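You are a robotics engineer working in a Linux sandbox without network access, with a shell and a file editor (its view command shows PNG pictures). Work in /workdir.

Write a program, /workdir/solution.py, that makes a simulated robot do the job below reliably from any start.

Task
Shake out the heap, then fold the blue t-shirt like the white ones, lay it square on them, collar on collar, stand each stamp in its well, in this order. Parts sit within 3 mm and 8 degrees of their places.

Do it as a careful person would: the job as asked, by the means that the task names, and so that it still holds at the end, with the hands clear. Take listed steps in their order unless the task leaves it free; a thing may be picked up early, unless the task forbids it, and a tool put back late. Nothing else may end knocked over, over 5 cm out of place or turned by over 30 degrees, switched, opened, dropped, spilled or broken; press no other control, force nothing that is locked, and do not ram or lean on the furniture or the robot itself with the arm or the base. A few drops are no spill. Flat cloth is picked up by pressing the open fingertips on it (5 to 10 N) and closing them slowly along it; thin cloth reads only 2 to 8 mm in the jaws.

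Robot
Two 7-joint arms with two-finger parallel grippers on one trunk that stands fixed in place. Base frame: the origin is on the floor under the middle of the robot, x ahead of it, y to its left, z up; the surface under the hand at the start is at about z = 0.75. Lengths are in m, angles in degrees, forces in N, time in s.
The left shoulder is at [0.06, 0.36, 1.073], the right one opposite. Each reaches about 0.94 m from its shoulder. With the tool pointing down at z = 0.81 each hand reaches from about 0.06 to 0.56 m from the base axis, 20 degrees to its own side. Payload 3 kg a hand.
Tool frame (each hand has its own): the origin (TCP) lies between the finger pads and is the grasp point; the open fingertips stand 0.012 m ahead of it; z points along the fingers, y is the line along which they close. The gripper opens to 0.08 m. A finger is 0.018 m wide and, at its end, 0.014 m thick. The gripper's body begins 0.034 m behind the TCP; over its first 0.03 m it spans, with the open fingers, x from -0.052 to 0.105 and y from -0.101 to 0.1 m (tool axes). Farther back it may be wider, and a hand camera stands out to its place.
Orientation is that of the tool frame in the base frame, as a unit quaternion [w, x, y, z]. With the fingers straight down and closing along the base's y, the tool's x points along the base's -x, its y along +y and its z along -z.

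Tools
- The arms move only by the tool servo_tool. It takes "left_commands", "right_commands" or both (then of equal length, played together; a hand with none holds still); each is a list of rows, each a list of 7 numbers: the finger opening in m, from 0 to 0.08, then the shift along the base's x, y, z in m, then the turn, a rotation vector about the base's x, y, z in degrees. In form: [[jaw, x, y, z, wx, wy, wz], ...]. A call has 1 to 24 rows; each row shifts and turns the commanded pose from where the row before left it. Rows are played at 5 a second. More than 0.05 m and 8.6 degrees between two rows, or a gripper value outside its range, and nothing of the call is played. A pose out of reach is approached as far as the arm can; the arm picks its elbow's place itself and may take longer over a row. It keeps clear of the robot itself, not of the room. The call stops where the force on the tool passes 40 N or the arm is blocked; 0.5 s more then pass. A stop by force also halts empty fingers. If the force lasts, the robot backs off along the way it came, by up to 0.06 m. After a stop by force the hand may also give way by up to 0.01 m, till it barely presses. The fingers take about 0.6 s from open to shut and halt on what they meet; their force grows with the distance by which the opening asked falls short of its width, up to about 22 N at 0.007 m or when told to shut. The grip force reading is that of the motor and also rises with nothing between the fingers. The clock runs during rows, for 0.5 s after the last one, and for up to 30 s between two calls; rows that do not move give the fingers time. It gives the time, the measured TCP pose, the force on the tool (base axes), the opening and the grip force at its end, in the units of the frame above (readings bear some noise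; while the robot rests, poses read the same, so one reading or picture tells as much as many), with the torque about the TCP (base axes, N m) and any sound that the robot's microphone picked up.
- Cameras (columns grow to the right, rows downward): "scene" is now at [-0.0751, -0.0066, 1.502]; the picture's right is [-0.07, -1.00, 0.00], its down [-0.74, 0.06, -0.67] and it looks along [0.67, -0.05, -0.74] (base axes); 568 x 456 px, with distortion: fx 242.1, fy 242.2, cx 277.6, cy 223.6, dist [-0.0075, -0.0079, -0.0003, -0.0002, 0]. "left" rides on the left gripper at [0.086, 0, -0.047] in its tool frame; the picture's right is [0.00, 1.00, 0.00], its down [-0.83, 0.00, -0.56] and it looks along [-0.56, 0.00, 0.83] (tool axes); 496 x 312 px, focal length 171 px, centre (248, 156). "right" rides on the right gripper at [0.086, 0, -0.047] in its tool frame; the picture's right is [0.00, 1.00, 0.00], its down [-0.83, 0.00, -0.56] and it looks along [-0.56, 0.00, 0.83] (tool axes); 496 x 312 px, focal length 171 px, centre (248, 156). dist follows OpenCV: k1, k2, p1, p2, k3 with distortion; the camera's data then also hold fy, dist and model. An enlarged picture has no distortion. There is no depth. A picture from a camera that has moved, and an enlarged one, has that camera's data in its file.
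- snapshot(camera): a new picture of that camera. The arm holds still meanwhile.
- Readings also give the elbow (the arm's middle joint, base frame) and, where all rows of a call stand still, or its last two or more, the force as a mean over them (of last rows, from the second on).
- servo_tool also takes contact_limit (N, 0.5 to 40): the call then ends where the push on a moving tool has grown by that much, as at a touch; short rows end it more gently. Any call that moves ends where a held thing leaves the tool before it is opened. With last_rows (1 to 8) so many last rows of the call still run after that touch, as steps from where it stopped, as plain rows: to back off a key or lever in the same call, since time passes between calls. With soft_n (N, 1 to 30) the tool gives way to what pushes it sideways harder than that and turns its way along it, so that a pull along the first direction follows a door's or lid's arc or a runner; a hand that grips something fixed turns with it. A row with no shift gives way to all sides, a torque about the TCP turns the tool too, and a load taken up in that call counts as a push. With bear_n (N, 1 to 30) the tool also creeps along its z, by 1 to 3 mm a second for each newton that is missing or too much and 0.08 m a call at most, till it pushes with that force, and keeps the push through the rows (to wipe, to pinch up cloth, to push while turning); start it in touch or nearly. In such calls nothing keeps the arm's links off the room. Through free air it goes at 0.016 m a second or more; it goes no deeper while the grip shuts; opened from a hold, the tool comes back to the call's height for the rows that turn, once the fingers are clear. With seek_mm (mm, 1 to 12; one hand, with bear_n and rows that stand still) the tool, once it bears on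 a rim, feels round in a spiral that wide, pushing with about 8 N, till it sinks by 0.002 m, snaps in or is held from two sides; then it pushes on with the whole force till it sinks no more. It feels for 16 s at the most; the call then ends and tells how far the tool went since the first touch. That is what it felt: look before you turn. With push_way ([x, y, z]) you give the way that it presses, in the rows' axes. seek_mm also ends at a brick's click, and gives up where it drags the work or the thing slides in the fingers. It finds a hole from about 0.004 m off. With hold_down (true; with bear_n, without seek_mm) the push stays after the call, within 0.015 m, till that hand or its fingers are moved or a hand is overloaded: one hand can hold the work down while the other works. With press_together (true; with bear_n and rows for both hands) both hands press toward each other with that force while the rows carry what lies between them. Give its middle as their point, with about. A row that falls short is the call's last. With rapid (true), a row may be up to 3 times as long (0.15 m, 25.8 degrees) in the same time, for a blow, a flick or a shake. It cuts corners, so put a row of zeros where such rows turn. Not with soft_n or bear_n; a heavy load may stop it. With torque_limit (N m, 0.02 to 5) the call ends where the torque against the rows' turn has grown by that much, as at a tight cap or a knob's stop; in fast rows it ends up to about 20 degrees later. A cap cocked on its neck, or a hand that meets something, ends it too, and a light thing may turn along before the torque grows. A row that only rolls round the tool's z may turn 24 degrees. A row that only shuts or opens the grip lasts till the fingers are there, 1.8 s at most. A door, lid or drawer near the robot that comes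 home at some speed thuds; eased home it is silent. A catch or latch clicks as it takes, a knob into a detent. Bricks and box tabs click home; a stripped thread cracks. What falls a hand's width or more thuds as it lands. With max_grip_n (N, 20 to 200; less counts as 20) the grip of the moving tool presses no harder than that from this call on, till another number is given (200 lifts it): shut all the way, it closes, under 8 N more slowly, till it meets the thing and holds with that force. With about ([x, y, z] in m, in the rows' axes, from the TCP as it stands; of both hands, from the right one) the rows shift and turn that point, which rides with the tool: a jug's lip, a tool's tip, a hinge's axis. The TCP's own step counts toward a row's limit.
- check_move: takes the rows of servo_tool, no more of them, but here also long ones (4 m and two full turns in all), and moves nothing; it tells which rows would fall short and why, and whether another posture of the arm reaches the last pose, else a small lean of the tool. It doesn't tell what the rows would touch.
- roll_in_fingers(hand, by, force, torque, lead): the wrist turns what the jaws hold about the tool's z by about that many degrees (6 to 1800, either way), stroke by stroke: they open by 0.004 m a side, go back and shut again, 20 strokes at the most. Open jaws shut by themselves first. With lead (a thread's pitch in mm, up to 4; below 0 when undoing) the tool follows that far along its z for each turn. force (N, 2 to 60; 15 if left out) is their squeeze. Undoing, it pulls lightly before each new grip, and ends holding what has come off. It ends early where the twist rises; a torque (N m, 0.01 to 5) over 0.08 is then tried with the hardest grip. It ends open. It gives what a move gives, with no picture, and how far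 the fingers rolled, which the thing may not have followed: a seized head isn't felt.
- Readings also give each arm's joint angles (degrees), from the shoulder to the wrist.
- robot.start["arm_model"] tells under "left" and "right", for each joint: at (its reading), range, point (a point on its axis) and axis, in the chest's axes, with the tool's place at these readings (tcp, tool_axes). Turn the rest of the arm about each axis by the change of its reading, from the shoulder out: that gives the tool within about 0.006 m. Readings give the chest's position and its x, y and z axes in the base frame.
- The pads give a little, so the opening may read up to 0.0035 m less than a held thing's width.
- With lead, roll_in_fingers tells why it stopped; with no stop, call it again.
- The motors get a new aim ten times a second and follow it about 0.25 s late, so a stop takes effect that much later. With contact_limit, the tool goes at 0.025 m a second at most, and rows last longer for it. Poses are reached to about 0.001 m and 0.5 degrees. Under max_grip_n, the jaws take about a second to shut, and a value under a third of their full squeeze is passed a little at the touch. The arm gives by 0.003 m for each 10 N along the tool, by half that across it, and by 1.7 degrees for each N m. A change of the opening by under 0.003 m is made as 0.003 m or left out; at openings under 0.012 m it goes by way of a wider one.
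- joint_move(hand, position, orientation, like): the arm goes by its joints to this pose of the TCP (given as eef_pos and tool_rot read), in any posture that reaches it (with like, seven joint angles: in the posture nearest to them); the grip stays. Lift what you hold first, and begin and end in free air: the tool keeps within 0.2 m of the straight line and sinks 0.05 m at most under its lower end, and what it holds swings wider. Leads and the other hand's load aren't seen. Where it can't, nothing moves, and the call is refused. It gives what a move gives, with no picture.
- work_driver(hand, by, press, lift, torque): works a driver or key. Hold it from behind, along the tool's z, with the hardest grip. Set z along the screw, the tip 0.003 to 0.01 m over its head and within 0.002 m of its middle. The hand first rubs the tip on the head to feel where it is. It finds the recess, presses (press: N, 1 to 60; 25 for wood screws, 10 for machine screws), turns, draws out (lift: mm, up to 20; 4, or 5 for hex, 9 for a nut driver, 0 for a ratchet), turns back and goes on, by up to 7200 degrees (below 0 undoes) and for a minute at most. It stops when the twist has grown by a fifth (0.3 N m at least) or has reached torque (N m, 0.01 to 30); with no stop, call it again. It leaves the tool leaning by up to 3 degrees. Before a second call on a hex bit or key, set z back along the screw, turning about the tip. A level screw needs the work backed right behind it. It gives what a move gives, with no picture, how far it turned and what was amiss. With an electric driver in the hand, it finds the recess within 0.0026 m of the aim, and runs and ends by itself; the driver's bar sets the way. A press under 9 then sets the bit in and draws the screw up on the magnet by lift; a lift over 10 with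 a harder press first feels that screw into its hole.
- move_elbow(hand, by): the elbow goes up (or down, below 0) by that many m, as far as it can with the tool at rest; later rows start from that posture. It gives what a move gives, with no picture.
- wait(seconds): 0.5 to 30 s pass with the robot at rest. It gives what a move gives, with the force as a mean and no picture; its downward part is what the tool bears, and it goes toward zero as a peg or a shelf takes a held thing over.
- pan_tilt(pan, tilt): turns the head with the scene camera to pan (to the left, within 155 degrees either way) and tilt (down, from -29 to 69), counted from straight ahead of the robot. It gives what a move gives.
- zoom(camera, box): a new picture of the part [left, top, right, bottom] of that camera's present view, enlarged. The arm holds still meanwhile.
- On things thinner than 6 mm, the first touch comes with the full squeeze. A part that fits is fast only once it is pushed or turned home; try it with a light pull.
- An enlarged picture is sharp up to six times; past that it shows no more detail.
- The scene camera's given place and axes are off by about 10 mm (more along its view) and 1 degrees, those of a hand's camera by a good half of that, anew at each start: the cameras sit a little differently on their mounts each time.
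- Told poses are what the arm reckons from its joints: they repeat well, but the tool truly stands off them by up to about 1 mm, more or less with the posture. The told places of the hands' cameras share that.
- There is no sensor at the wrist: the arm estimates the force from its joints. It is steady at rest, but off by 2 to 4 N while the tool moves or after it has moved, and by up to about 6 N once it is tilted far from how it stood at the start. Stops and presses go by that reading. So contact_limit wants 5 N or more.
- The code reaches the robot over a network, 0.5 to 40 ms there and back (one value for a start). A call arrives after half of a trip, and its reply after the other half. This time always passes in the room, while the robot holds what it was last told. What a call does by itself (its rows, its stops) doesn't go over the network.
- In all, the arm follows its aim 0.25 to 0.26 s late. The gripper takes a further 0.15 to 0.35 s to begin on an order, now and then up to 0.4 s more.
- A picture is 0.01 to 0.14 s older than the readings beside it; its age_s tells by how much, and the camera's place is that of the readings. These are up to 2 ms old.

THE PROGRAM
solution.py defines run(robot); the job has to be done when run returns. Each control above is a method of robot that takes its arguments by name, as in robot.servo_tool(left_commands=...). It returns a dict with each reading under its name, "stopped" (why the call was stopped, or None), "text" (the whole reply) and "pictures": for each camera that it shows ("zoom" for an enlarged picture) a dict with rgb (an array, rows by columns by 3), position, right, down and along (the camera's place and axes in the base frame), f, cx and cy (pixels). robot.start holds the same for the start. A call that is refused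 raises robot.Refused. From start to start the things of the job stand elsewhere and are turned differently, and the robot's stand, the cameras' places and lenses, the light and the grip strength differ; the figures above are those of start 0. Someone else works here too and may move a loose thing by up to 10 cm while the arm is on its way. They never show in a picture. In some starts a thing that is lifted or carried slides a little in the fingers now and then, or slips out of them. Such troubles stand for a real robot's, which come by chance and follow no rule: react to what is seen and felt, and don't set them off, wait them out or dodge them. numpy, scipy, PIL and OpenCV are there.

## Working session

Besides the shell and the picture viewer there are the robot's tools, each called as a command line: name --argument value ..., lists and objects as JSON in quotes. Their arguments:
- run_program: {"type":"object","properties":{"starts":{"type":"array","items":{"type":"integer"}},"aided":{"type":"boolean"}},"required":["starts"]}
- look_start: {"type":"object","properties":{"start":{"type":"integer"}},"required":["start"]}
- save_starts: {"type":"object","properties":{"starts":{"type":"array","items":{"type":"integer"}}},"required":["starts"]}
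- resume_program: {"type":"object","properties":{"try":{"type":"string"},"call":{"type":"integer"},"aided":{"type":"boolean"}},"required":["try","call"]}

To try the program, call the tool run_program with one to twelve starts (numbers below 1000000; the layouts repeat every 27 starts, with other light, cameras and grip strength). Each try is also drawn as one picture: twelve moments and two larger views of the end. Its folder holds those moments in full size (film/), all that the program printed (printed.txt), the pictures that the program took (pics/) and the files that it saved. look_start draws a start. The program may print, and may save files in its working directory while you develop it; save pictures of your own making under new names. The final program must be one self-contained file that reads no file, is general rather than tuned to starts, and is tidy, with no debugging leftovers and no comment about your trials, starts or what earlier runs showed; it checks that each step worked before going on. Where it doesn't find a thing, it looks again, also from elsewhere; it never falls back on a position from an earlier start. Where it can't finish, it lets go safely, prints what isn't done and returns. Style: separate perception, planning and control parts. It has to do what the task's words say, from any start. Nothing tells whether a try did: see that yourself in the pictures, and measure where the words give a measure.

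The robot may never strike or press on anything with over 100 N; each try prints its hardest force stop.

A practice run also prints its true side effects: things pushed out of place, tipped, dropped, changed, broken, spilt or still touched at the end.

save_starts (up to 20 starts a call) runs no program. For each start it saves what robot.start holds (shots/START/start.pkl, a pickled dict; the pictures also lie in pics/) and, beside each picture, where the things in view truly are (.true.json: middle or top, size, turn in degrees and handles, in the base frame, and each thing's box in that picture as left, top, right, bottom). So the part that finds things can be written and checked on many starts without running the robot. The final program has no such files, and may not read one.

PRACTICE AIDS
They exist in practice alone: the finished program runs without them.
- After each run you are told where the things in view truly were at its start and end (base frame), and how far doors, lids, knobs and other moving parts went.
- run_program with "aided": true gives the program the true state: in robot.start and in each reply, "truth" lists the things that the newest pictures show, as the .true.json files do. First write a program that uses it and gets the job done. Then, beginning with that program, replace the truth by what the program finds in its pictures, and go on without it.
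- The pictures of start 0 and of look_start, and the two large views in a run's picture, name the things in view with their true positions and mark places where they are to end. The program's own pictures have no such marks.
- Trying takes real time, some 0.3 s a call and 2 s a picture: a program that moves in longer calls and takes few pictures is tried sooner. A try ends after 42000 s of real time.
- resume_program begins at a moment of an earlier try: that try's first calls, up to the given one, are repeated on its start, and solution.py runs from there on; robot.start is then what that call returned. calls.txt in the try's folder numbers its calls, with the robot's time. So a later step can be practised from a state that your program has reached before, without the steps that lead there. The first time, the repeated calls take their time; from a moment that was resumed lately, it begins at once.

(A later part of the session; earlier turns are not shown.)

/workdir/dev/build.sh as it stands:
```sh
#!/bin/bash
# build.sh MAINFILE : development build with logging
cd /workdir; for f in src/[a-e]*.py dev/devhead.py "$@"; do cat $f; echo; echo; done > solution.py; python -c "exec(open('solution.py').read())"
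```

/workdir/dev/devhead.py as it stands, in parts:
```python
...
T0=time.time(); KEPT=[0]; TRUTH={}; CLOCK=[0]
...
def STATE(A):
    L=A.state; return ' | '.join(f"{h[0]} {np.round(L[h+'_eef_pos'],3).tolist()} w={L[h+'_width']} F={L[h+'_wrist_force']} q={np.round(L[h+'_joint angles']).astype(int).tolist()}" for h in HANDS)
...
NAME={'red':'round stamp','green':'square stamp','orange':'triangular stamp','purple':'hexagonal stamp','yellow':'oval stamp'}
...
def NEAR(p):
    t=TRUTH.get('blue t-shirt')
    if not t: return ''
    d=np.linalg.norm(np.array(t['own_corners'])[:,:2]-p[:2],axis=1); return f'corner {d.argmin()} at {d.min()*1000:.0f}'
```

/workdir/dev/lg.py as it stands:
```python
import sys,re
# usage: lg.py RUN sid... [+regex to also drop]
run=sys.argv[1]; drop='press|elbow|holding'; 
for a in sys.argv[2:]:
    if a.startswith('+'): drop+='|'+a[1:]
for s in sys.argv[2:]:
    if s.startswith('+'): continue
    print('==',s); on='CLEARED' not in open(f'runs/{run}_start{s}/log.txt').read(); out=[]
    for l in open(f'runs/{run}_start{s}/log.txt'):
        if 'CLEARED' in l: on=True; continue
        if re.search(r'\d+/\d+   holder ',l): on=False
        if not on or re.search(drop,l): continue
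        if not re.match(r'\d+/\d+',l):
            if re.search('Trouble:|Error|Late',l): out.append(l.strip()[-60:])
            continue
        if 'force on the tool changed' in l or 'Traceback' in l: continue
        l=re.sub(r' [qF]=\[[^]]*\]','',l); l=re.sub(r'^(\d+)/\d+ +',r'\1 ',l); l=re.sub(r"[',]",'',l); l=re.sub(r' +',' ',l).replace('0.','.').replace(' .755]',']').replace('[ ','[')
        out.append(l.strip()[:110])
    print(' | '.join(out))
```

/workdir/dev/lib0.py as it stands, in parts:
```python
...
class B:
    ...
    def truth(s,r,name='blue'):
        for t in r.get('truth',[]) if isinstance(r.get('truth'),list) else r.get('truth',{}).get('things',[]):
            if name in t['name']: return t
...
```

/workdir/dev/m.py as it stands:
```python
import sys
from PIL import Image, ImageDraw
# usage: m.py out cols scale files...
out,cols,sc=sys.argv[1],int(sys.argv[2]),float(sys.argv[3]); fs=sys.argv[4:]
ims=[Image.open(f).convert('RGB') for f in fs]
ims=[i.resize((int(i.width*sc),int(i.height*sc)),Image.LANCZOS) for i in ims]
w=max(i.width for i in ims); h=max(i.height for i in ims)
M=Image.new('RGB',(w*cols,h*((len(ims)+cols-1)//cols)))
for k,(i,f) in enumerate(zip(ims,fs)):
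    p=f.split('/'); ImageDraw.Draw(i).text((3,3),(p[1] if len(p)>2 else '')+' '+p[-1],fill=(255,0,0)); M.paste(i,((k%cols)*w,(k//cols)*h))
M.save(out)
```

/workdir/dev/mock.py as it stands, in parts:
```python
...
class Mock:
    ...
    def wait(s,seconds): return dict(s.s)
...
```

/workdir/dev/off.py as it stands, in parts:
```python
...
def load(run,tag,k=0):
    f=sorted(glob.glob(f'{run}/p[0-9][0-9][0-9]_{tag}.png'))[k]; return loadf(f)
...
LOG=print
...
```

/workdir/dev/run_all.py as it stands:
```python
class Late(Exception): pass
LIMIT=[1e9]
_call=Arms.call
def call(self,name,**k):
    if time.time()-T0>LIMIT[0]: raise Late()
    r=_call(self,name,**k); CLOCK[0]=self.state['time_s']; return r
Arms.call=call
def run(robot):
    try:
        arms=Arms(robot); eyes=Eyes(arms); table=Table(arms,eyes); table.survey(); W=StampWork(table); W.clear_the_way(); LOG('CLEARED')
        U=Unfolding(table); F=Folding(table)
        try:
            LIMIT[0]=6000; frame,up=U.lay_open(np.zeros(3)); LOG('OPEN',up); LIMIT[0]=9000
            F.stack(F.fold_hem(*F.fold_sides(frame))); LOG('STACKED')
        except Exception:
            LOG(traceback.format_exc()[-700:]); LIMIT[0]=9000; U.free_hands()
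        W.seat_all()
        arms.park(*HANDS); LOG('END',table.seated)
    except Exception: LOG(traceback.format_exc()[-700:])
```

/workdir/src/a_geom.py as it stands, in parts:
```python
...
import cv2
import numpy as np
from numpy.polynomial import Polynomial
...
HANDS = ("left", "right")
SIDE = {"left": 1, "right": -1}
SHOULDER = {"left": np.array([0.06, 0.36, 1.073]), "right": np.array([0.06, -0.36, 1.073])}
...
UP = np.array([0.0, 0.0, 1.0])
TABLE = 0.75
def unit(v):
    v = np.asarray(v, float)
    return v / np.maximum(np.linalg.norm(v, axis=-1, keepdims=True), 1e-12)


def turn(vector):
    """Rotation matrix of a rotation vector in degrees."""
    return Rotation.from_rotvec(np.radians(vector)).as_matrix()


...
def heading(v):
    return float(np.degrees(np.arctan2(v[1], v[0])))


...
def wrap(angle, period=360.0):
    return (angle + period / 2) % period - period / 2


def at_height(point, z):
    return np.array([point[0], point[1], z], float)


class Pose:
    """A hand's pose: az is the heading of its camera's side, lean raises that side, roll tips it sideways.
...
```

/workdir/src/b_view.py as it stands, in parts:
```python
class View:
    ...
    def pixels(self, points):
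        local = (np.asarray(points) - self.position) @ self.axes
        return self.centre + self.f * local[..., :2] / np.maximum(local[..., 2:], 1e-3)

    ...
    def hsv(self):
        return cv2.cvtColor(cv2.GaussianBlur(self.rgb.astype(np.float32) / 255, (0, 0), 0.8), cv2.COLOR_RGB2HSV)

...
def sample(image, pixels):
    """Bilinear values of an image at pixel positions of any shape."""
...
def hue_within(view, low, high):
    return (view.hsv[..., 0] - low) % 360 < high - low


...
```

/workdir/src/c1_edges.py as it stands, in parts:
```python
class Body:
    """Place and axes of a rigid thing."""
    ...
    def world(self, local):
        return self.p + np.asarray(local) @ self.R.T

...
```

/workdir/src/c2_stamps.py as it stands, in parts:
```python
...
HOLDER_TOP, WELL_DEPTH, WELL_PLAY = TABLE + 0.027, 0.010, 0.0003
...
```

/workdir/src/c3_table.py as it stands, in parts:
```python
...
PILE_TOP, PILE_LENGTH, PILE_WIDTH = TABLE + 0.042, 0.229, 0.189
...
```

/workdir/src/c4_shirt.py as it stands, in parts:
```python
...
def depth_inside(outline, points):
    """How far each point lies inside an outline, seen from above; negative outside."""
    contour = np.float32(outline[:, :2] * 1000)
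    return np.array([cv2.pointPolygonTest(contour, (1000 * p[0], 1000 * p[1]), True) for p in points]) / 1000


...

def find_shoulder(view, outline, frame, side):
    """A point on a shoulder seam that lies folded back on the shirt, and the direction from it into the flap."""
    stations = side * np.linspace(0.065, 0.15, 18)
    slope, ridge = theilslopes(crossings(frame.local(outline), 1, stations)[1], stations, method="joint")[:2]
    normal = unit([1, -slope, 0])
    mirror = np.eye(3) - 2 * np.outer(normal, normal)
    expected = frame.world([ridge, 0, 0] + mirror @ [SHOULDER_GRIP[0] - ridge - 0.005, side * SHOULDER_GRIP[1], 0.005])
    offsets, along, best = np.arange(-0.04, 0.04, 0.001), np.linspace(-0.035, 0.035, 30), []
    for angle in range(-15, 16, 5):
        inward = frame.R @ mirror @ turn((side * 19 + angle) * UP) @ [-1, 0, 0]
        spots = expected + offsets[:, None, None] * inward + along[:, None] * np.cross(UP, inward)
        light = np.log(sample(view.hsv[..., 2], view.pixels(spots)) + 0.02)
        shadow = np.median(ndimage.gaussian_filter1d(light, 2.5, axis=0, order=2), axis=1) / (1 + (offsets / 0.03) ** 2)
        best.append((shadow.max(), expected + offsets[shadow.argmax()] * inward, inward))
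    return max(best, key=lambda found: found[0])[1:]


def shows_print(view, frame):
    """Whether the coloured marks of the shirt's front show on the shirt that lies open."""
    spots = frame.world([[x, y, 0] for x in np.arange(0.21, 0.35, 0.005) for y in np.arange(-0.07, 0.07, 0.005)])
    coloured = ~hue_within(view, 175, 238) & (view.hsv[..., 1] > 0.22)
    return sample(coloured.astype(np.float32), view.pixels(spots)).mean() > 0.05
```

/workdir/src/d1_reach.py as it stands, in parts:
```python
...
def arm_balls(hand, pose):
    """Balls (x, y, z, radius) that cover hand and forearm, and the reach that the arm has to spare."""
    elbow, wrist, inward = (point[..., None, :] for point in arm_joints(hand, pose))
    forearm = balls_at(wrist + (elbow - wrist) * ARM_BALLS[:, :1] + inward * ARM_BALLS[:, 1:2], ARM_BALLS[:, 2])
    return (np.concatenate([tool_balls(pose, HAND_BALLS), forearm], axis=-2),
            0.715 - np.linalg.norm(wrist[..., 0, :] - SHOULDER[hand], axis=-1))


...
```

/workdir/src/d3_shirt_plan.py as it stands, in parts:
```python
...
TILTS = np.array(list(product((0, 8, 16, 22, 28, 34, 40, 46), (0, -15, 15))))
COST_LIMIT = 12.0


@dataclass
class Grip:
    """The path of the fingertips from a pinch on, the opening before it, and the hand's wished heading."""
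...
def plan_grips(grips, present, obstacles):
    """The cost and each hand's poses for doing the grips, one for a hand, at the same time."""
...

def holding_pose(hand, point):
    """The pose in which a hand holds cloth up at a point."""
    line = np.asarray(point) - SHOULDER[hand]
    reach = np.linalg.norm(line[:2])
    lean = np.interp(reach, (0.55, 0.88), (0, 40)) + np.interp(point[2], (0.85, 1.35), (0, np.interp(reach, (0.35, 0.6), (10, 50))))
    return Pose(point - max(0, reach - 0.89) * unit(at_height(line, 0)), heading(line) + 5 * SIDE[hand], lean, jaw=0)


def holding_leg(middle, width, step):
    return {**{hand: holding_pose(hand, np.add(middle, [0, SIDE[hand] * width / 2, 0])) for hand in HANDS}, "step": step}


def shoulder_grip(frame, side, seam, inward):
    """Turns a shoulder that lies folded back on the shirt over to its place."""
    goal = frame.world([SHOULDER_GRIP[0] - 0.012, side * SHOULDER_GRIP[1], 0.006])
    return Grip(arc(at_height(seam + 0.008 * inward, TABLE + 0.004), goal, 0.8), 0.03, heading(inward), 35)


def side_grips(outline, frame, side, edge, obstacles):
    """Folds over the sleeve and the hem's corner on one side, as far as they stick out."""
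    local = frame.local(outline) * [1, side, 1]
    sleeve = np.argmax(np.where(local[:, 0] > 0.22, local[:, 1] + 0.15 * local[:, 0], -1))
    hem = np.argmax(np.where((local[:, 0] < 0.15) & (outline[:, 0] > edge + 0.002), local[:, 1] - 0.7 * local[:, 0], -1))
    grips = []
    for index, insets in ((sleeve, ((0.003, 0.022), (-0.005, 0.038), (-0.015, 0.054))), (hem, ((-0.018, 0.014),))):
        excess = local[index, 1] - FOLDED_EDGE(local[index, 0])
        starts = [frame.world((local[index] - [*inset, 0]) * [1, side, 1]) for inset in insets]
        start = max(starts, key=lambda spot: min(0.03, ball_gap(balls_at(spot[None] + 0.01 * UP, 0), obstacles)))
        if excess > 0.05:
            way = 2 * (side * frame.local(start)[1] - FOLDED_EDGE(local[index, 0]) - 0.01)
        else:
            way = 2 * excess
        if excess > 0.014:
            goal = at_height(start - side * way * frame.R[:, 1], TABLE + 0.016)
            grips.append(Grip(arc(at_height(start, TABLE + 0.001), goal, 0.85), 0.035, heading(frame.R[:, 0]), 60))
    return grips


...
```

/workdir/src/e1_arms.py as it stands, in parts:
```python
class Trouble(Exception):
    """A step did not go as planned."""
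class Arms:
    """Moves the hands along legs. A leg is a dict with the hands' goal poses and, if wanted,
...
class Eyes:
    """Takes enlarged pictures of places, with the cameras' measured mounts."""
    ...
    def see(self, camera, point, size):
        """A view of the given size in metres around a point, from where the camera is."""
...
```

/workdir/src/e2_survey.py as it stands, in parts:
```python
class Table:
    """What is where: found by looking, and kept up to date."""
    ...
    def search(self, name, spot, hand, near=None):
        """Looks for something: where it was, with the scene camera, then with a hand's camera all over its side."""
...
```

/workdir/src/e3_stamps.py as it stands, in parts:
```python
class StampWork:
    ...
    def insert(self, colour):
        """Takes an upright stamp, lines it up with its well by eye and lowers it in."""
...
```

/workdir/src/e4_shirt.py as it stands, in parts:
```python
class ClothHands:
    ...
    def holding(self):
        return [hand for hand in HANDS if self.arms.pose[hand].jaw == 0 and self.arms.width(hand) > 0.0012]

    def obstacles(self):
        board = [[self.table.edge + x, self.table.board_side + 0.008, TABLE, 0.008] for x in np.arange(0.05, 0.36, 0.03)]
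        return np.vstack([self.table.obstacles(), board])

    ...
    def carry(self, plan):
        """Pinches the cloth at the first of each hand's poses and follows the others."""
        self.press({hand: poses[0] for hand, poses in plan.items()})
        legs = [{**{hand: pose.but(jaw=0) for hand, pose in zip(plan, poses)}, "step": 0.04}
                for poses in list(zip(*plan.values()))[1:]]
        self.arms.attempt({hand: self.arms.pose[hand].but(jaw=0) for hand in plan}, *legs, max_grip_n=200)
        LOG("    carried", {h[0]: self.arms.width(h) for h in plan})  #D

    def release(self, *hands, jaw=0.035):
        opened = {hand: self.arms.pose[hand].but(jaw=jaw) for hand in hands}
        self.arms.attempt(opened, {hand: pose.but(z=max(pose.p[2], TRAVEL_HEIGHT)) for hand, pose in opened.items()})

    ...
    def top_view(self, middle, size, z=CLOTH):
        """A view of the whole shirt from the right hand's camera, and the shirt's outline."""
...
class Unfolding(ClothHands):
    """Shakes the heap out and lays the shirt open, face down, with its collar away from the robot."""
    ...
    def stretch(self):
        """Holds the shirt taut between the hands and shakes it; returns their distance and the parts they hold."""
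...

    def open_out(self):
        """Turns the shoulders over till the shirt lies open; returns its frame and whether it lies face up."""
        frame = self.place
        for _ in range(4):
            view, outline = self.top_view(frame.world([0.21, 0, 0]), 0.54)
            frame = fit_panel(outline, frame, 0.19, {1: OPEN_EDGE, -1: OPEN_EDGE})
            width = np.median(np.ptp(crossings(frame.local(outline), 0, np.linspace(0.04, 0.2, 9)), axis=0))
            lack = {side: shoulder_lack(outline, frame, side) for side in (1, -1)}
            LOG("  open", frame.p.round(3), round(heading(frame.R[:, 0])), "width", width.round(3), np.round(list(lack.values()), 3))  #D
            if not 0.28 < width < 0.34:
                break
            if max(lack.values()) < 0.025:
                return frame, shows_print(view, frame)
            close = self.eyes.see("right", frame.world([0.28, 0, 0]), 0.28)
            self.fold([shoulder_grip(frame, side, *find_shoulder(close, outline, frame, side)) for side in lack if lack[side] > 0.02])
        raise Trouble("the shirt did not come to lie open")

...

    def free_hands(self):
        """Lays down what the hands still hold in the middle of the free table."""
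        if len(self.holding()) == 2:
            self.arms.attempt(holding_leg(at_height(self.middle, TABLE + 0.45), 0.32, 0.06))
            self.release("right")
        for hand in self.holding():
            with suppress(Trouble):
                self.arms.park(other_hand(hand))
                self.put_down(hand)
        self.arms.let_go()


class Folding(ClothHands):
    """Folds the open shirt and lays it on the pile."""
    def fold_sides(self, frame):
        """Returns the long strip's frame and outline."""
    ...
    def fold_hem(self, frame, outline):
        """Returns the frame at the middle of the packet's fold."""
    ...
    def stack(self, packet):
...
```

```bash
cd /workdir; cat > dev/callof.py <<'E'
import sys
# usage: callof.py RUNDIR picture_number...  -> call number of that picture's zoom (+ the calls before it)
L=[l.split() for l in open('runs/'+sys.argv[1]+'/calls.txt')]; Z=[i for i,l in enumerate(L) if l[3]=='zoom']
for n in sys.argv[2:]:
    i=Z[int(n)-1]; print(sys.argv[1],'p'+n,' | '.join(f'{l[0]} {l[1]} {l[3][:5]}' for l in L[max(0,i-8):i+1]))
E
python dev/callof.py 013_start9 49; python dev/callof.py 013_start25 37; python dev/callof.py 013_start16 43; python dev/callof.py 013_start0 41;python dev/callof.py 013_start15 39; python - <<'E'
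exec(open('dev/off.py').read())
v=load('runs/013_start9','open_out',0); print(v.truth['blue t-shirt']); print([ (k,t['centre']) for k,t in v.truth.items()])
E
sed -n 1,200p dev/mock2.py
```

```text
013_start9 p49 181 194.1 servo | 182 195.1 wait | 183 195.2 zoom | 184 198.8 servo | 185 201.1 servo | 186 203.0 servo | 187 203.1 check | 188 205.0 servo | 189 205.0 zoom
013_start25 p37 131 130.4 servo | 132 131.4 wait | 133 131.4 zoom | 134 135.3 servo | 135 137.6 servo | 136 139.7 servo | 137 139.7 check | 138 141.7 servo | 139 141.7 zoom
013_start16 p43 152 150.1 servo | 153 151.1 wait | 154 151.1 zoom | 155 154.7 servo | 156 157.1 servo | 157 158.8 servo | 158 158.9 check | 159 160.6 servo | 160 160.6 zoom
013_start0 p41 146 139.7 servo | 147 140.7 wait | 148 140.7 zoom | 149 144.8 servo | 150 147.1 servo | 151 148.8 servo | 152 149.0 check | 153 151.4 servo | 154 151.5 zoom
013_start15 p39 135 128.6 servo | 136 129.6 wait | 137 129.6 zoom | 138 133.2 servo | 139 134.7 servo | 140 136.5 servo | 141 136.7 check | 142 138.5 servo | 143 138.5 zoom
{'name': 'blue t-shirt', 'centre': [0.674, -0.201, 0.758], 'corners': [[0.761, -0.427, 0.76], [0.745, 0.014, 0.8], [0.484, -0.061, 0.752], [0.491, -0.376, 0.752]], 'top_z': 0.805, 'own_corners': [[0.491, -0.376, 0.752], [0.485, -0.062, 0.763], [0.728, 0.012, 0.778], [0.743, -0.425, 0.754]], 'lies_open': 0.65, 'neck': [0.669, -0.202, 0.756]}
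[('blue t-shirt', [0.674, -0.201, 0.758]), ('stamp holder', [0.696, 0.076, 0.768]), ('round stamp', [0.551, 0.225, 0.776]), ('square stamp', [0.69, 0.226, 0.776]), ('triangular stamp', [0.55, 0.075, 0.784]), ('hexagonal stamp', [0.623, 0.226, 0.776]), ('oval stamp', [0.572, 0.144, 0.784]), ('folded white t-shirt', [0.613, -0.533, 0.781]), ('stamp board', [0.626, 0.076, 0.754])]
import sys,os,pickle,json,time,numpy as np,cv2,inspect
sys.path.insert(0,'/workdir/dev'); from mock import Mock; from layouts import layout
src=open('/workdir/solution.py').read(); os.makedirs('/tmp/mock',exist_ok=True); os.chdir('/tmp/mock')
for sid in map(int,sys.argv[1:]):
    os.system('rm -f /tmp/mock/*'); G={}; exec(compile(src,'/workdir/solution.py','exec'),G); globals().update({k:v for k,v in G.items() if not k.startswith('__')})
    b,h,p,sh=layout(sid); o=np.array(b['centre'][:2])-[0.576,0.126]; S=dict(n={},worst=[9,9,999])
    class M(Mock):
        def cam(s,c):
            pic=dict(s.start['pictures'][c])
            if c!='scene':
                w,x,y,z=s.s[c+'_tool_rot']; R=Rotation.from_quat([x,y,z,w]).as_matrix(); A=R@CAMERA_AXES
                pic.update(position=s.s[c+'_eef_pos']+R@CAMERA_IN_TOOL,right=A[:,0],down=A[:,1],along=A[:,2])
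            return pic
        def snapshot(s,camera): return dict(s.s,pictures={camera:s.cam(camera)})
        def check_move(s,**k): return dict(text='ok')
        def move_elbow(s,**k): return dict(s.s)
        def servo_tool(s,contact_limit=None,**k):
            if contact_limit==5.5:
                n=S['n']['taut']=S['n'].get('taut',0)+1; w=(0.51 if n==1 else 0.45)-(s.s['left_eef_pos'][1]-s.s['right_eef_pos'][1])
                return dict(Mock.servo_tool(s,[[0,0,w/8,0,0,0,0]]*4,[[0,0,-w/8,0,0,0,0]]*4),stopped='touch')
            return dict(Mock.servo_tool(s,**k),stopped=None)
        def zoom(s,camera,box):
            pic=s.cam(camera); H,W=pic['rgb'].shape[:2]; assert 0<=box[0]<box[2]<=W and 0<=box[1]<box[3]<=H; k=W/(box[2]-box[0])
            pic.update(f=pic['f']*k,cx=(pic['cx']-box[0])*k,cy=(pic['cy']-box[1])*k,rgb=np.full((H,W,3),(215,185,100),np.uint8)); v=View(pic,camera)
            F={f.function:f.frame.f_locals for f in inspect.stack(0)}; T=np.c_[SHIRT,np.zeros(13)]; T=outline_points(T,0.004)[0]; P=None
            L,R=np.array(s.s['left_eef_pos']),np.array(s.s['right_eef_pos'])
            def held(a,b):
                z=(T[:,:2]@[1,1j]-(a+b)/2)*abs(b-a)/(b-a); return z.real[:,None],np.maximum(z.imag*np.sign(z.imag.mean()),0)[:,None]
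            if 'pick_up' in F:
                c=np.array(sh['own_corners'][2]); m=np.array(sh['centre'])
                if 'put' in S: c=S['put']; m=c+[0.1,-0.06,0]
                c[2]=m[2]=0.755; P=np.vstack([m+np.c_[ring(20,0.07,phase=heading(c-m))[3:-2],np.zeros(15)],c+0.02*unit(c-m)])
            elif 'take_lowest' in F: l=F['take_lowest']; e=unit(l['way']); n=np.cross(UP,e); P=l['start']+np.array([0.05*e,0.12*e+0.05*n,0.3*e,0.12*e-0.05*n])
            elif 'stretch' in F: a,d=held(CUFF_GRIP@[1,1j],(HEM_GRIP if S['n']['taut']==1 else CUFF_GRIP)@[1,-1j]); P=(L+R)/2+a*unit(R-L)-d*UP
            elif 'take_free_sleeve' in F: a,d=held(CUFF_GRIP@[1,1j],HEM_GRIP@[1,-1j]); P=at_height(L-[0,0.24,0],0.755)-a*[0,1,0]-d*[1,0,0]
            elif 'stack' in F: P=pile_outline(S['pile'])[:4]
            else:
                n=S['n'].get('fold',0)
                if 'open_out' in F: S['place']=F['open_out']['self'].place
                if n==0: T[:,0]=np.minimum(T[:,0],0.31)
                if n>=2: T[:,1]=np.minimum(T[:,1],0.09)
                if n>=3: T[:,1]=np.maximum(T[:,1],-0.09)
                if n>=4: T[:,0]=np.maximum(T[:,0],0.21)
                P=S['place'].world(T)
            cv2.fillPoly(pic['rgb'],[np.int32(v.pixels(P))],(100,160,210)); return dict(s.s,pictures={'zoom':pic})
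    def survey(t):
        t.arms.park(*HANDS); t.edge=0.375+o[0]; t.board_side=0.031+o[1]; S['pile']=t.pile=Body(at_height(p['centre'],PILE_TOP),turn(wrap(p['yaw']+90)*UP)); t.holder=Body(at_height(h['centre'],HOLDER_TOP),np.eye(3))
    Table.survey=survey; Table.find_pile=StampWork.clear_the_way=StampWork.seat_all=lambda s:None
    def wrapm(C,name,after):
        f=getattr(C,name)
        def g(s,*a,**k):
            r=f(s,*a,**k); after(s,*a); return r
        setattr(C,name,g)
    wrapm(ClothHands,'fold',lambda s,*a:S['n'].update(fold=S['n'].get('fold',0)+1)); wrapm(Unfolding,'put_down',lambda s,h:S.update(put=s.arms.pose[h].p.copy()))
    att=Arms.attempt
    def attempt(s,*legs,**k):
        for q in sample_legs(s.pose,legs):
            q={**s.pose,**q}; B=[arm_balls(h,q[h]) for h in HANDS]; m=[ball_gap(B[0][0],B[1][0]),min(B[0][1],B[1][1]),min(wrist_room(h,q[h]) for h in HANDS)]
            if m[0]<0.035 or m[1]<-0.002 or m[2]<-8: S.setdefault('bad',{})['/'.join(f.function for f in inspect.stack(0)[1:7] if f.function not in('run','g','<module>'))]=np.round(m,3).tolist()
        return att(s,*legs,**k)
    Arms.attempt=attempt
    m=M(sid); G['run'](m); print(sid,m.s['time_s'],m.calls,open('log.txt').read().count('STACKED'),S.get('bad',''))
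```

```bash
cd /workdir; cat dev/ed.py; python - <<'E'
import sys; sys.path.insert(0,'dev'); from ed import *
s=open('src/c4_shirt.py').read()
a=s.index('def find_shoulder'); b=s.index('def shows_print')
s=s[:a]+'''def find_hem(outline):
    """The points at which the left and the right corner of a hem that lies toward the robot are pinched, or None."""
    near = outline[:, 0] < outline[:, 0].min() + 0.14
    left, right = (outline[np.argmax(np.where(near, outline @ [-1, side, 0], -np.inf))] for side in (1, -1))
    if 0.27 < np.linalg.norm(left - right) < 0.35 and np.abs(depth_inside(outline, np.linspace(left, right))).max() < 0.02:
        axes = turn((heading(left - right) - 90) * UP)
        return {"left": left + axes @ [0.015, -0.013, 0], "right": right + axes @ [0.015, 0.013, 0]}
    return None


def shows_print(view, top):
    """Whether the coloured marks of the shirt's front show on the shirt that hangs by its hem from a point."""
    spots = top + np.array([[0, y, -z] for z in np.arange(0.17, 0.33, 0.005) for y in np.arange(-0.08, 0.08, 0.005)])
    coloured = ~hue_within(view, 175, 238) & (view.hsv[..., 1] > 0.22)
    LOG("    print", sample(coloured.astype(np.float32), view.pixels(spots)).mean().round(3))  #D
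    return sample(coloured.astype(np.float32), view.pixels(spots)).mean() > 0.03
'''
open('src/c4_shirt.py','w').write(s)
s=open('src/d3_shirt_plan.py').read()
a=s.index('def holding_pose'); b=s.index('def side_grips')
s=s[:a]+'''def holding_pose(hand, point):
    """The pose in which a hand holds cloth up at a point."""
    line = np.asarray(point) - SHOULDER[hand]
    reach = np.linalg.norm(line[:2])
    lean = np.interp(reach, (0.55, 0.88), (0, 40)) + np.interp(point[2], (0.85, 1.35), (0, np.interp(reach, (0.35, 0.6), (10, 50))))
    return Pose(point - max(0, reach - HOLDING_REACH) * unit(at_height(line, 0)), heading(line) + 5 * SIDE[hand], lean, jaw=0)


def holding_leg(middle, width, step):
    """Both hands side by side about a middle, or as near to it as both reach."""
    ahead = SHOULDER["left"][0] + np.sqrt(HOLDING_REACH ** 2 - (abs(middle[1]) + SHOULDER["left"][1] - width / 2) ** 2)
    spots = {hand: [min(middle[0], ahead), middle[1] + SIDE[hand] * width / 2, middle[2]] for hand in HANDS}
    return {**{hand: holding_pose(hand, np.array(spot)) for hand, spot in spots.items()}, "step": step}


def corner_grip(point):
    """Pinches a corner of the hem that lies toward the robot."""
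    return Grip(np.array([at_height(point, TABLE + 0.001), at_height(point, TABLE + 0.06)]), 0.035, 0, period=360)


'''+s[b:]
s=s.replace('COST_LIMIT = 12.0\n','COST_LIMIT = 12.0\nHOLDING_REACH = 0.915\n')
open('src/d3_shirt_plan.py','w').write(s)
E
python - <<'E'
exec(open('/workdir/dev/off.py').read())
for z in (0.9,1.0,1.1,1.2,1.3,1.37):
  print(z,[ (r,round(float(holding_pose('left',SHOULDER['left']*[1,1,0]+[r,0,z]).lean)),float(arm_balls('left',holding_pose('left',SHOULDER['left']*[1,1,0]+[r,0,z]))[1].round(3))) for r in (0.8,0.85,0.89,0.915)])
E
```

```text
def sub(f,a,b,new):
    s=open(f).read(); i=s.index(a); j=s.index(b,i+1) if b else len(s); open(f,'w').write(s[:i]+new+s[j:])
def rep(f,a,b):
    s=open(f).read(); assert a in s,(f,a); open(f,'w').write(s.replace(a,b))
0.9 [(0.8, 35, 0.104), (0.85, 41, 0.063), (0.89, 45, 0.027), (0.915, 45, 0.003)]
1.0 [(0.8, 45, 0.123), (0.85, 51, 0.081), (0.89, 55, 0.044), (0.915, 55, 0.019)]
1.1 [(0.8, 55, 0.13), (0.85, 61, 0.086), (0.89, 65, 0.048), (0.915, 65, 0.023)]
1.2 [(0.8, 65, 0.124), (0.85, 71, 0.079), (0.89, 75, 0.04), (0.915, 75, 0.015)]
1.3 [(0.8, 75, 0.105), (0.85, 81, 0.059), (0.89, 85, 0.02), (0.915, 85, -0.005)]
1.37 [(0.8, 80, 0.083), (0.85, 86, 0.039), (0.89, 90, -0.0), (0.915, 90, -0.024)]
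```

```bash
cd /workdir; python - <<'E'
import sys; sys.path.insert(0,'dev'); from ed import *
f='src/d3_shirt_plan.py'
rep(f,'HOLDING_REACH = 0.915\n','')
rep(f,'def holding_pose(','''def holding_reach(z):
    return np.interp(z, (0.8, 1.0, 1.2, 1.37), (0.885, 0.925, 0.925, 0.885))


def holding_pose(''')
rep(f,'reach - HOLDING_REACH','reach - holding_reach(point[2])'); rep(f,'HOLDING_REACH ** 2','holding_reach(middle[2]) ** 2')
E
cat > dev/mkbench.py <<'E'
import glob,pickle,re,sys
# writes dev/bench.py: restore(robot) for resumed, aided tries
M={}
for d in sorted(glob.glob('runs/0[1-9][0-9]_start*')):
    try: log=open(d+'/log.txt').read(); e=re.search(r'edge (\S+) board (\S+)',log)
    except Exception: continue
    if not e: continue
    m={}
    for f in sorted(glob.glob(d+'/p*.pkl'))[12:45]:
        k=pickle.load(open(f,'rb')); m[k['cam']]=k['mount'].round(5).tolist()
    M[int(d.split('start')[1])]=(m,round(float(e[1]),4),round(float(e[2]),4))
import json
K={s:(round(json.load(open(sorted(glob.glob(f'runs/0[1-9][0-9]_start{s}/pics/000_scene.json')+glob.glob(f'shots/{s}/pics/*scene.json'))[-1]))['cx'],2),*M[s]) for s in map(int,sys.argv[1:])}
open('dev/bench.py','w').write(f'BENCH={K!r}\n'+'''
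class Late(Exception): pass
LIMIT=[1e9]
_call=Arms.call
def call(self,name,**k):
    if time.time()-T0>LIMIT[0]: raise Late()
    r=_call(self,name,**k); CLOCK[0]=self.state['time_s']; return r
Arms.call=call
def restore(robot):
    global T0
    arms=Arms(robot); eyes=Eyes(arms); t=Table(arms,eyes); r=arms.call('snapshot',camera='scene'); T0=time.time()
    sid=min(BENCH,key=lambda s:abs(BENCH[s][0]-r['pictures']['scene']['cx'])); _,m,t.edge,t.board_side=BENCH[sid]; t.sid=sid
    eyes.mounts.update({k:np.array(v) for k,v in m.items()})
    for h in HANDS:
        if arms.pose[h].jaw<0.012: arms.pose[h].jaw=0
    TRUTH.update(KNOWN[sid])
    for c,n in NAME.items(): t.stamps[c]=Body(np.array(TRUTH[n]['centre'])-[0,0,0.0255],np.eye(3))
    t.holder=Body(at_height(TRUTH['stamp holder']['centre'],HOLDER_TOP),np.eye(3)); p=TRUTH['folded white t-shirt']
    t.pile=Body(at_height(p['centre'],PILE_TOP),turn(wrap(p['yaw']+90)*UP)); LOG('bench',sid,STATE(arms)); return t
'''+'KNOWN='+repr({s:{n:{k:t[k] for k in ('centre','yaw','own_corners') if k in t} for n,t in pickle.load(open(sorted(glob.glob(f'runs/0[1-9][0-9]_start{s}/p*stretch.pkl'))[-1],'rb'))['truth'].items()} for s in K})+'\n')
E
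ls runs/013_start9/pics | head -4; ls shots/9/pics; python dev/mkbench.py 9 25 16 0 15; head -c 600 dev/bench.py
```

```text
000_left.json
000_left.png
000_right.json
000_right.png
000_left.json
000_left.png
000_left.true.json
000_right.json
000_right.png
000_right.true.json
000_scene.json
000_scene.png
000_scene.true.json
BENCH={9: (277.6, {'left': [0.00246, -0.00099, -0.00696, 0.22118, 0.16242, -0.15859], 'right': [0.00153, 0.00227, -0.00229, 0.08732, -0.76791, -0.31775]}, 0.42, -0.0202), 25: (277.6, {'left': [-0.00328, 0.0005, 0.00673, -0.95643, -0.83013, 0.48438], 'right': [-0.00324, 0.00632, -0.0025, 0.54136, 0.84418, -0.32293], 'scene': [0.0, 0.0, 0.0, 0.0, 0.0, 0.0]}, 0.272, -0.0209), 16: (277.6, {'left': [0.00368, -0.00649, 0.00223, -0.6741, -0.32805, 0.13147], 'right': [-0.00129, 0.00995, -0.00318, 0.49263, 0.22584, 0.06848], 'scene': [0.0, 0.0, 0.0, 0.0, 0.0, 0.0]}, 0.468, 0.1764), 0: (277.6, {'left': 
```

```bash
cd /workdir; python - <<'E'
import sys; sys.path.insert(0,'dev'); from ed import *
f='dev/mkbench.py'
sub(f,"K={s:","open('dev/bench.py'","K={s:(np.round(pickle.load(open(sorted(glob.glob(f'runs/0[1-9][0-9]_start{s}/p001_search.pkl'))[-1],'rb'))['state']['head pan, tilt'],2).tolist(),*M[s]) for s in map(int,sys.argv[1:])}\n")
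rep(f,'import json','import numpy as np')
rep(f,"abs(BENCH[s][0]-r['pictures']['scene']['cx'])","np.linalg.norm(np.subtract(BENCH[s][0],arms.state['head pan, tilt']))")
f='src/e4_shirt.py'
sub(f,'    def open_out','    def free_hands','''    def hang_by_hem(self):
        """Takes the hem of the laid shirt by its corners and shakes the shirt out; returns the distance of the hands."""
        arms = self.arms
        corners = find_hem(self.top_view(self.place.world([0.21, 0, 0]), 0.54)[1])
        if corners is None:
            raise Trouble("the hem does not lie flat")
        plan = plan_grips({hand: corner_grip(corners[hand]) for hand in HANDS}, arms.pose, self.obstacles())[1]
        LOG("  hem", [(NEAR(q[0].p), round(q[0].az), int(q[0].lean)) for q in plan.values()])  #D
        self.carry(plan)
        width = np.linalg.norm(corners["left"] - corners["right"]) - 0.02
        spots = ((0.16, 0.2, 0.06), (0.27, 0.36, 0.06), *[(0.27, z, 0.1) for z in (0.58, 0.48, 0.58, 0.48, 0.58, 0.48)])
        arms.run(*[holding_leg(self.place.world([x, 0, z]), width, step) for x, z, step in spots])
        if len(self.holding()) < 2:
            raise Trouble("the hem slipped out of the fingers")
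        return width

    def spread(self, width):
        """Lays the shirt that hangs by its hem down from the collar on, drawing it toward the robot."""
        spots = ((0.47, 0.46, 0.05), (0.46, 0.41, 0.03), (0.36, 0.33, 0.05), (0.15, 0.12, 0.05), (0.017, 0.025, 0.04))
        legs = [holding_leg(self.place.world([x, 0, z]), width, step) for x, z, step in spots]
        self.arms.run(*legs)
        self.release(*HANDS)

''')
E
python dev/mkbench.py 9 25 16 0 15; head -c 100 dev/bench.py
cat > dev/b1.py <<'E'
def run(robot):
    try:
        t=restore(robot); U=Unfolding(t); F=Folding(t)
        w=U.hang_by_hem(); t.arms.call('wait',seconds=0.5); top=U.place.world([0.27,0,0.48])
        shows_print(t.eyes.see('scene',top-0.2*UP,0.55),top); LOG(STATE(t.arms))
        U.spread(w); U.top_view(U.place.world([0.21,0,0]),0.54); LOG(TRUTH['blue t-shirt'])
        F.stack(F.fold_hem(*F.fold_sides(U.place))); LOG('STACKED')
    except Exception: LOG(traceback.format_exc()[-700:])
E
cat > dev/mockb.py <<'E'
# dry run of a bench main: patches mock2
s=open('/workdir/dev/mock2.py').read()
s=s.replace("if 'open_out' in F: S['place']=F['open_out']['self'].place","if 'hang_by_hem' in F: S['place']=F['hang_by_hem']['self'].place").replace("if n==0: T[:,0]","if 'hang_by_hem' in F: T[:,0]").replace("n>=2:","n>=1:").replace("n>=3:","n>=2:").replace("n>=4:","n>=3:")
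exec(s)
E
dev/build.sh dev/bench.py dev/b1.py; python dev/mockb.py 25 9; cut -c1-170 /tmp/mock/log.txt | grep -v press
```

```text
BENCH={9: ([-11.1, 45.7], {'left': [0.00246, -0.00099, -0.00696, 0.22118, 0.16242, -0.15859], 'right25 81.0 48 1 
9 74.0 46 1 
0/0 bench 9 l [0.679, 0.105, 1.084] w=0.08 F=[0.0, 0.0, 0.0] q=[19, 21, 4, 88, -2, 71, 23] | r [0.522, -0.311, 1.065] w=0.08 F=[0.0, 0.0, 0.0] q=[2, -14, 4, 135, 1, 59, 5
0/0 place [ 0.42  -0.24   0.755] edge 0.42
2/0    elbow left 0.061 l [0.45, 0.48, 1.08] w=0.08 F=[0.0, 0.0, 0.0] q=[19, 21, 4, 88, -2, 71, 23] | r [0.522, -0.311, 1.065] w=0.08 F=[0.0, 0.0, 0.0] q=[2, -14, 4, 135,
5/0   hem [('corner 2 at 191', 0, 0), ('corner 1 at 233', 0, 0)]
13/0     carried {'l': 0.004, 'r': 0.004}
17/0     print 1.0
17/0 l [0.69, -0.104, 1.235] w=0.004 F=[0.0, 0.0, 0.0] q=[19, 21, 4, 88, -2, 71, 23] | r [0.69, -0.376, 1.235] w=0.004 F=[0.0, 0.0, 0.0] q=[2, -14, 4, 135, 1, 59, 5]
24/0    elbow left 0.049 l [0.45, 0.48, 1.08] w=0.08 F=[0.0, 0.0, 0.0] q=[19, 21, 4, 88, -2, 71, 23] | r [0.437, -0.376, 0.86] w=0.035 F=[0.0, 0.0, 0.0] q=[2, -14, 4, 135
26/1 {'name': 'blue t-shirt', 'centre': [0.645, -0.288, 0.782], 'corners': [[0.749, -0.29, 0.761], [0.595, -0.174, 0.762], [0.536, -0.268, 0.755], [0.718, -0.385, 0.754]]
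27/1   side 1 [ 0.419 -0.233  0.755] 0 [160. 158. 157. 156. 207. 233. 180.] 2
27/1     plan 1.5 {'r': (-45, [0, 0, 0, 0, 0, 0, 0]), 'l': (0, [28, 28, 28, 28, 28, 28, 28])}
35/1     carried {'r': 0.004, 'l': 0.004}
38/1    elbow left 0.049 l [0.45, 0.48, 1.08] w=0.08 F=[0.0, 0.0, 0.0] q=[19, 21, 4, 88, -2, 71, 23] | r [0.765, -0.205, 0.86] w=0.035 F=[0.0, 0.0, 0.0] q=[2, -14, 4, 135
40/1   side 1 [ 0.419 -0.237  0.755] 1 [94. 94. 93. 93. 92. 91. 91.] 0
40/1   side -1 [ 0.419 -0.233  0.755] 0 [161. 159. 157. 155. 202. 229. 176.] 2
40/2     plan 1.2 {'r': (0, [0, 0, 0, 0, 0, 0, 0]), 'l': (-30, [28, 28, 28, 28, 28, 28, 28])}
49/2     carried {'r': 0.004, 'l': 0.004}
53/2    elbow left 0.049 l [0.45, 0.48, 1.08] w=0.08 F=[0.0, 0.0, 0.0] q=[19, 21, 4, 88, -2, 71, 23] | r [0.748, -0.234, 0.86] w=0.035 F=[0.0, 0.0, 0.0] q=[2, -14, 4, 135
54/2   side -1 [ 0.419 -0.229  0.755] -2 [95. 93. 92. 90. 88. 85. 85.] 0
54/2     plan 0.0 {'r': (0, [0, 0, 0, 0, 0, 0, 0])}
63/2     carried {'r': 0.004}
66/2   packet [ 0.629 -0.236  0.755] 0 [-0.    -0.092  0.   ] [0.216 0.091 0.   ]
74/2     carried {'r': 0.004}
74/2 ce))); LOG('STACKED')
    ~~~~~~~^^^^^^^^^^^^^^^^^^^^^^^^^^^^^^^^^^^^
  File "/workdir/solution.py", line 1734, in stack
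    self.eyes.see("scene", lift[-1].p - 0.1 * UP, 0.35)  #D
    ~~~~~~~~~~~~~^^^^^^^^^^^^^^^^^^^^^^^^^^^^^^^^^^^^^^
  File "/workdir/solution.py", line 1193, in see
    picture = self.arms.call("zoom", camera=camera, box=box)["pictures"]["zoom"]
              ~~~~~~~~~~~~~~^^^^^^^^^^^^^^^^^^^^^^^^^^^^^^^^
  File "/workdir/solution.py", line 1776, in call
    r=_call(self,name,**k); CLOCK[0]=self.state['time_s']; return r
  File "/workdir/solution.py", line 1076, in call
    reply = getattr(self.robot, name)(**arguments)
  File "<string>", line 36, in zoom
KeyError: 'pile'
```

```bash
cd /workdir; cat > solution.py <<'E'
import time
def run(robot):
    t=time.time(); robot.wait(seconds=4); print(round(t%1000),round(time.time()%1000))
E
```

```text
(no output)
```

resume_program --try "013_start9" --call 2

```text
start 9: the program ran to its end; ended at 5 s after 1 calls; force stops 0; side effects: none; picture: runs/014_start9/film.png
truly, at the start (base frame, m): blue t-shirt middle [0.645, -0.288, 0.782], its own corners (two of the hem, then the upper outer ends) [[0.73, -0.273, 0.752], [0.654, -0.293, 0.751], [0.597, -0.19, 0.751], [0.702, -0.362, 0.751]], the middle of its top edge [0.556, -0.261, 0.752], 20% lying open; stamp holder middle [0.696, 0.076, 0.768], turned -90.0 degrees; round stamp middle [0.551, -0.078, 0.765], turned 3.0 degrees; square stamp middle [0.47, -0.13, 0.775], turned 107.0 degrees; triangular stamp middle [0.55, 0.075, 0.784], turned -80.0 degrees; hexagonal stamp middle [0.5, 0.015, 0.784], turned 89.0 degrees; oval stamp middle [0.572, 0.144, 0.784], turned 83.0 degrees; stamp board middle [0.626, 0.076, 0.754], turned -90.0 degrees; folded white t-shirt middle [0.613, -0.533, 0.781], turned -68.0 degrees; folded white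 t-shirt middle [0.615, -0.54, 0.76], turned -71.0 degrees
truly, at the end (base frame, m): blue t-shirt middle [0.645, -0.288, 0.782], its own corners (two of the hem, then the upper outer ends) [[0.73, -0.273, 0.752], [0.654, -0.293, 0.751], [0.597, -0.19, 0.751], [0.702, -0.362, 0.751]], the middle of its top edge [0.556, -0.261, 0.752], 20% lying open; stamp holder middle [0.696, 0.076, 0.768], turned -90.0 degrees; round stamp middle [0.551, -0.078, 0.765], turned 3.0 degrees; square stamp middle [0.47, -0.13, 0.775], turned 107.0 degrees; triangular stamp middle [0.55, 0.075, 0.784], turned -80.0 degrees; hexagonal stamp middle [0.5, 0.015, 0.784], turned 89.0 degrees; oval stamp middle [0.572, 0.144, 0.784], turned 83.0 degrees; stamp board middle [0.626, 0.076, 0.754], turned -90.0 degrees; folded white t-shirt middle [0.613, -0.533, 0.781], turned -68.0 degrees; folded white t-shirt middle [0.615, -0.54, 0.76], turned -71.0 degrees
590 608
```

resume_program --try "013_start25" --call 2

```text
start 25: the program ran to its end; ended at 5 s after 1 calls; force stops 0; side effects: none; picture: runs/015_start25/film.png
truly, at the start (base frame, m): blue t-shirt middle [0.495, -0.288, 0.782], its own corners (two of the hem, then the upper outer ends) [[0.58, -0.273, 0.752], [0.504, -0.293, 0.751], [0.447, -0.19, 0.751], [0.552, -0.362, 0.751]], the middle of its top edge [0.406, -0.261, 0.752], 20% lying open; stamp holder middle [0.546, 0.076, 0.768], turned -90.0 degrees; round stamp middle [0.403, -0.039, 0.775], turned 163.0 degrees; square stamp middle [0.439, 0.17, 0.784], turned -108.0 degrees; triangular stamp middle [0.337, 0.053, 0.784], turned -121.0 degrees; hexagonal stamp middle [0.428, 0.067, 0.784], turned -34.0 degrees; oval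 stamp middle [0.353, 0.227, 0.762], turned 153.0 degrees; stamp board middle [0.476, 0.076, 0.754], turned -90.0 degrees; folded white t-shirt middle [0.499, -0.591, 0.781], turned -98.0 degrees; folded white t-shirt middle [0.496, -0.604, 0.76], turned -101.0 degrees
truly, at the end (base frame, m): blue t-shirt middle [0.495, -0.288, 0.782], its own corners (two of the hem, then the upper outer ends) [[0.58, -0.273, 0.752], [0.504, -0.293, 0.751], [0.447, -0.19, 0.751], [0.552, -0.362, 0.751]], the middle of its top edge [0.406, -0.261, 0.752], 20% lying open; stamp holder middle [0.546, 0.076, 0.768], turned -90.0 degrees; round stamp middle [0.403, -0.039, 0.775], turned 163.0 degrees; square stamp middle [0.439, 0.17, 0.784], turned -108.0 degrees; triangular stamp middle [0.337, 0.053, 0.784], turned -121.0 degrees; hexagonal stamp middle [0.428, 0.067, 0.784], turned -34.0 degrees; oval stamp middle [0.353, 0.227, 0.762], turned 153.0 degrees; stamp board middle [0.476, 0.076, 0.754], turned -90.0 degrees; folded white t-shirt middle [0.499, -0.591, 0.781], turned -98.0 degrees; folded white t-shirt middle [0.496, -0.604, 0.76], turned -101.0 degrees
706 719
```

```bash
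cd /workdir; dev/build.sh dev/bench.py dev/b1.py
```

```text
(no output)
```

resume_program --try "013_start9" --call 186 --aided true

```text
start 9: the program ran to its end; ended at 326 s after 69 calls; force stops 0; side effects: none; picture: runs/016_start9/film.png
truly, at the start (base frame, m): blue t-shirt middle [0.645, -0.288, 0.782], its own corners (two of the hem, then the upper outer ends) [[0.73, -0.273, 0.752], [0.654, -0.293, 0.751], [0.597, -0.19, 0.751], [0.702, -0.362, 0.751]], the middle of its top edge [0.556, -0.261, 0.752], 20% lying open; stamp holder middle [0.696, 0.076, 0.768], turned -90.0 degrees; round stamp middle [0.551, -0.078, 0.765], turned 3.0 degrees; square stamp middle [0.47, -0.13, 0.775], turned 107.0 degrees; triangular stamp middle [0.55, 0.075, 0.784], turned -80.0 degrees; hexagonal stamp middle [0.5, 0.015, 0.784], turned 89.0 degrees; oval stamp middle [0.572, 0.144, 0.784], turned 83.0 degrees; stamp board middle [0.626, 0.076, 0.754], turned -90.0 degrees; folded white t-shirt middle [0.613, -0.533, 0.781], turned -68.0 degrees; folded white t-shirt middle [0.615, -0.54, 0.76], turned -71.0 degrees
truly, at the end (base frame, m): blue t-shirt middle [0.607, -0.536, 0.808], its own corners (two of the hem, then the upper outer ends) [[0.701, -0.453, 0.807], [0.703, -0.552, 0.801], [0.64, -0.598, 0.813], [0.66, -0.422, 0.76]], the middle of its top edge [0.669, -0.496, 0.814], 25% lying open; stamp holder middle [0.696, 0.076, 0.768], turned -90.0 degrees; round stamp middle [0.551, 0.225, 0.776], turned -14.0 degrees; square stamp middle [0.69, 0.226, 0.776], turned 120.0 degrees; triangular stamp middle [0.55, 0.075, 0.784], turned -80.0 degrees; hexagonal stamp middle [0.623, 0.226, 0.776], turned 89.0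 degrees; oval stamp middle [0.572, 0.144, 0.784], turned 83.0 degrees; folded white t-shirt middle [0.609, -0.54, 0.781], turned -73.0 degrees; folded white t-shirt middle [0.609, -0.542, 0.76], turned -72.0 degrees
```

```bash
cd /workdir; python dev/lg.py 016 9; tail -1 runs/016_start9/log.txt; grep -o "lies_open': [0-9.]*" runs/016_start9/log.txt; python dev/m.py v/a.png 3 1 runs/016_start9/p0*.png
```

```text
== 9
203 bench 9 l [.45 .48 1.08] w=.08 | r [.73 -.472 .858] w=.0352 | 203 place [.42 -.24] edge .42 | 205 hem [(corner 1 at 23 0 0) (corner 0 at 28 0 0)] | 213 carried {l: .0029 r: .0026} | 219 print .175 | 219 l [.69 -.107 1.235] w=.0029 | r [.69 -.374 1.235] w=.0026 | 231 {name: blue t-shirt centre: [.636 -.231] corners: [[.781 -.414 .759] [.759 -.045 .77] [.425 -.083 .759] [. | 232 side 1 [.418 -.248] 5 [167. 148. 151. 156. 169. 183. 163.] 2 | 232 plan 1.1 {r: (5 [0 0 0 0 0 0 0]) l: (-10 [28 28 28 28 28 28 28])} | 248 carried {r: .0035 l: .0022} | 256 side 1 [.415 -.225] 0 [67. 79. 91. 99. 106. 114. 111.] 0 | 256 side -1 [.411 -.238] 5 [146. 15. 153. 159. 204. 206. 171.] 2 | 256 plan 1.0 {r: (5 [0 0 0 0 0 0 0]) l: (-10 [28 28 28 28 28 28 28])} | 270 carried {r: .0042 l: .0029} | 279 side -1 [.415 -.263] 10 [68. 75. 8. 84. 87. 93. 97.] 0 | 279 plan .0 {r: (7 [0 0 0 0 0 0 0])} | 292 carried {r: .0064} | 300 packet [.641 -.219] 3 [-.004 -.094 . ] [.205 .089 . ] | 312 carried {r: .0042} | 317 pile while hanging [.0007 .0021 . ] | 320 set l [.45 .48 1.08] w=.0794 | r [.523 -.566 .82] w=.0042 | 326 stacked [-.116 -.083 .01 ] [.112 .119 .01 ] .846 | 326 STACKED
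326/1865 STACKED
lies_open': 0.89
```

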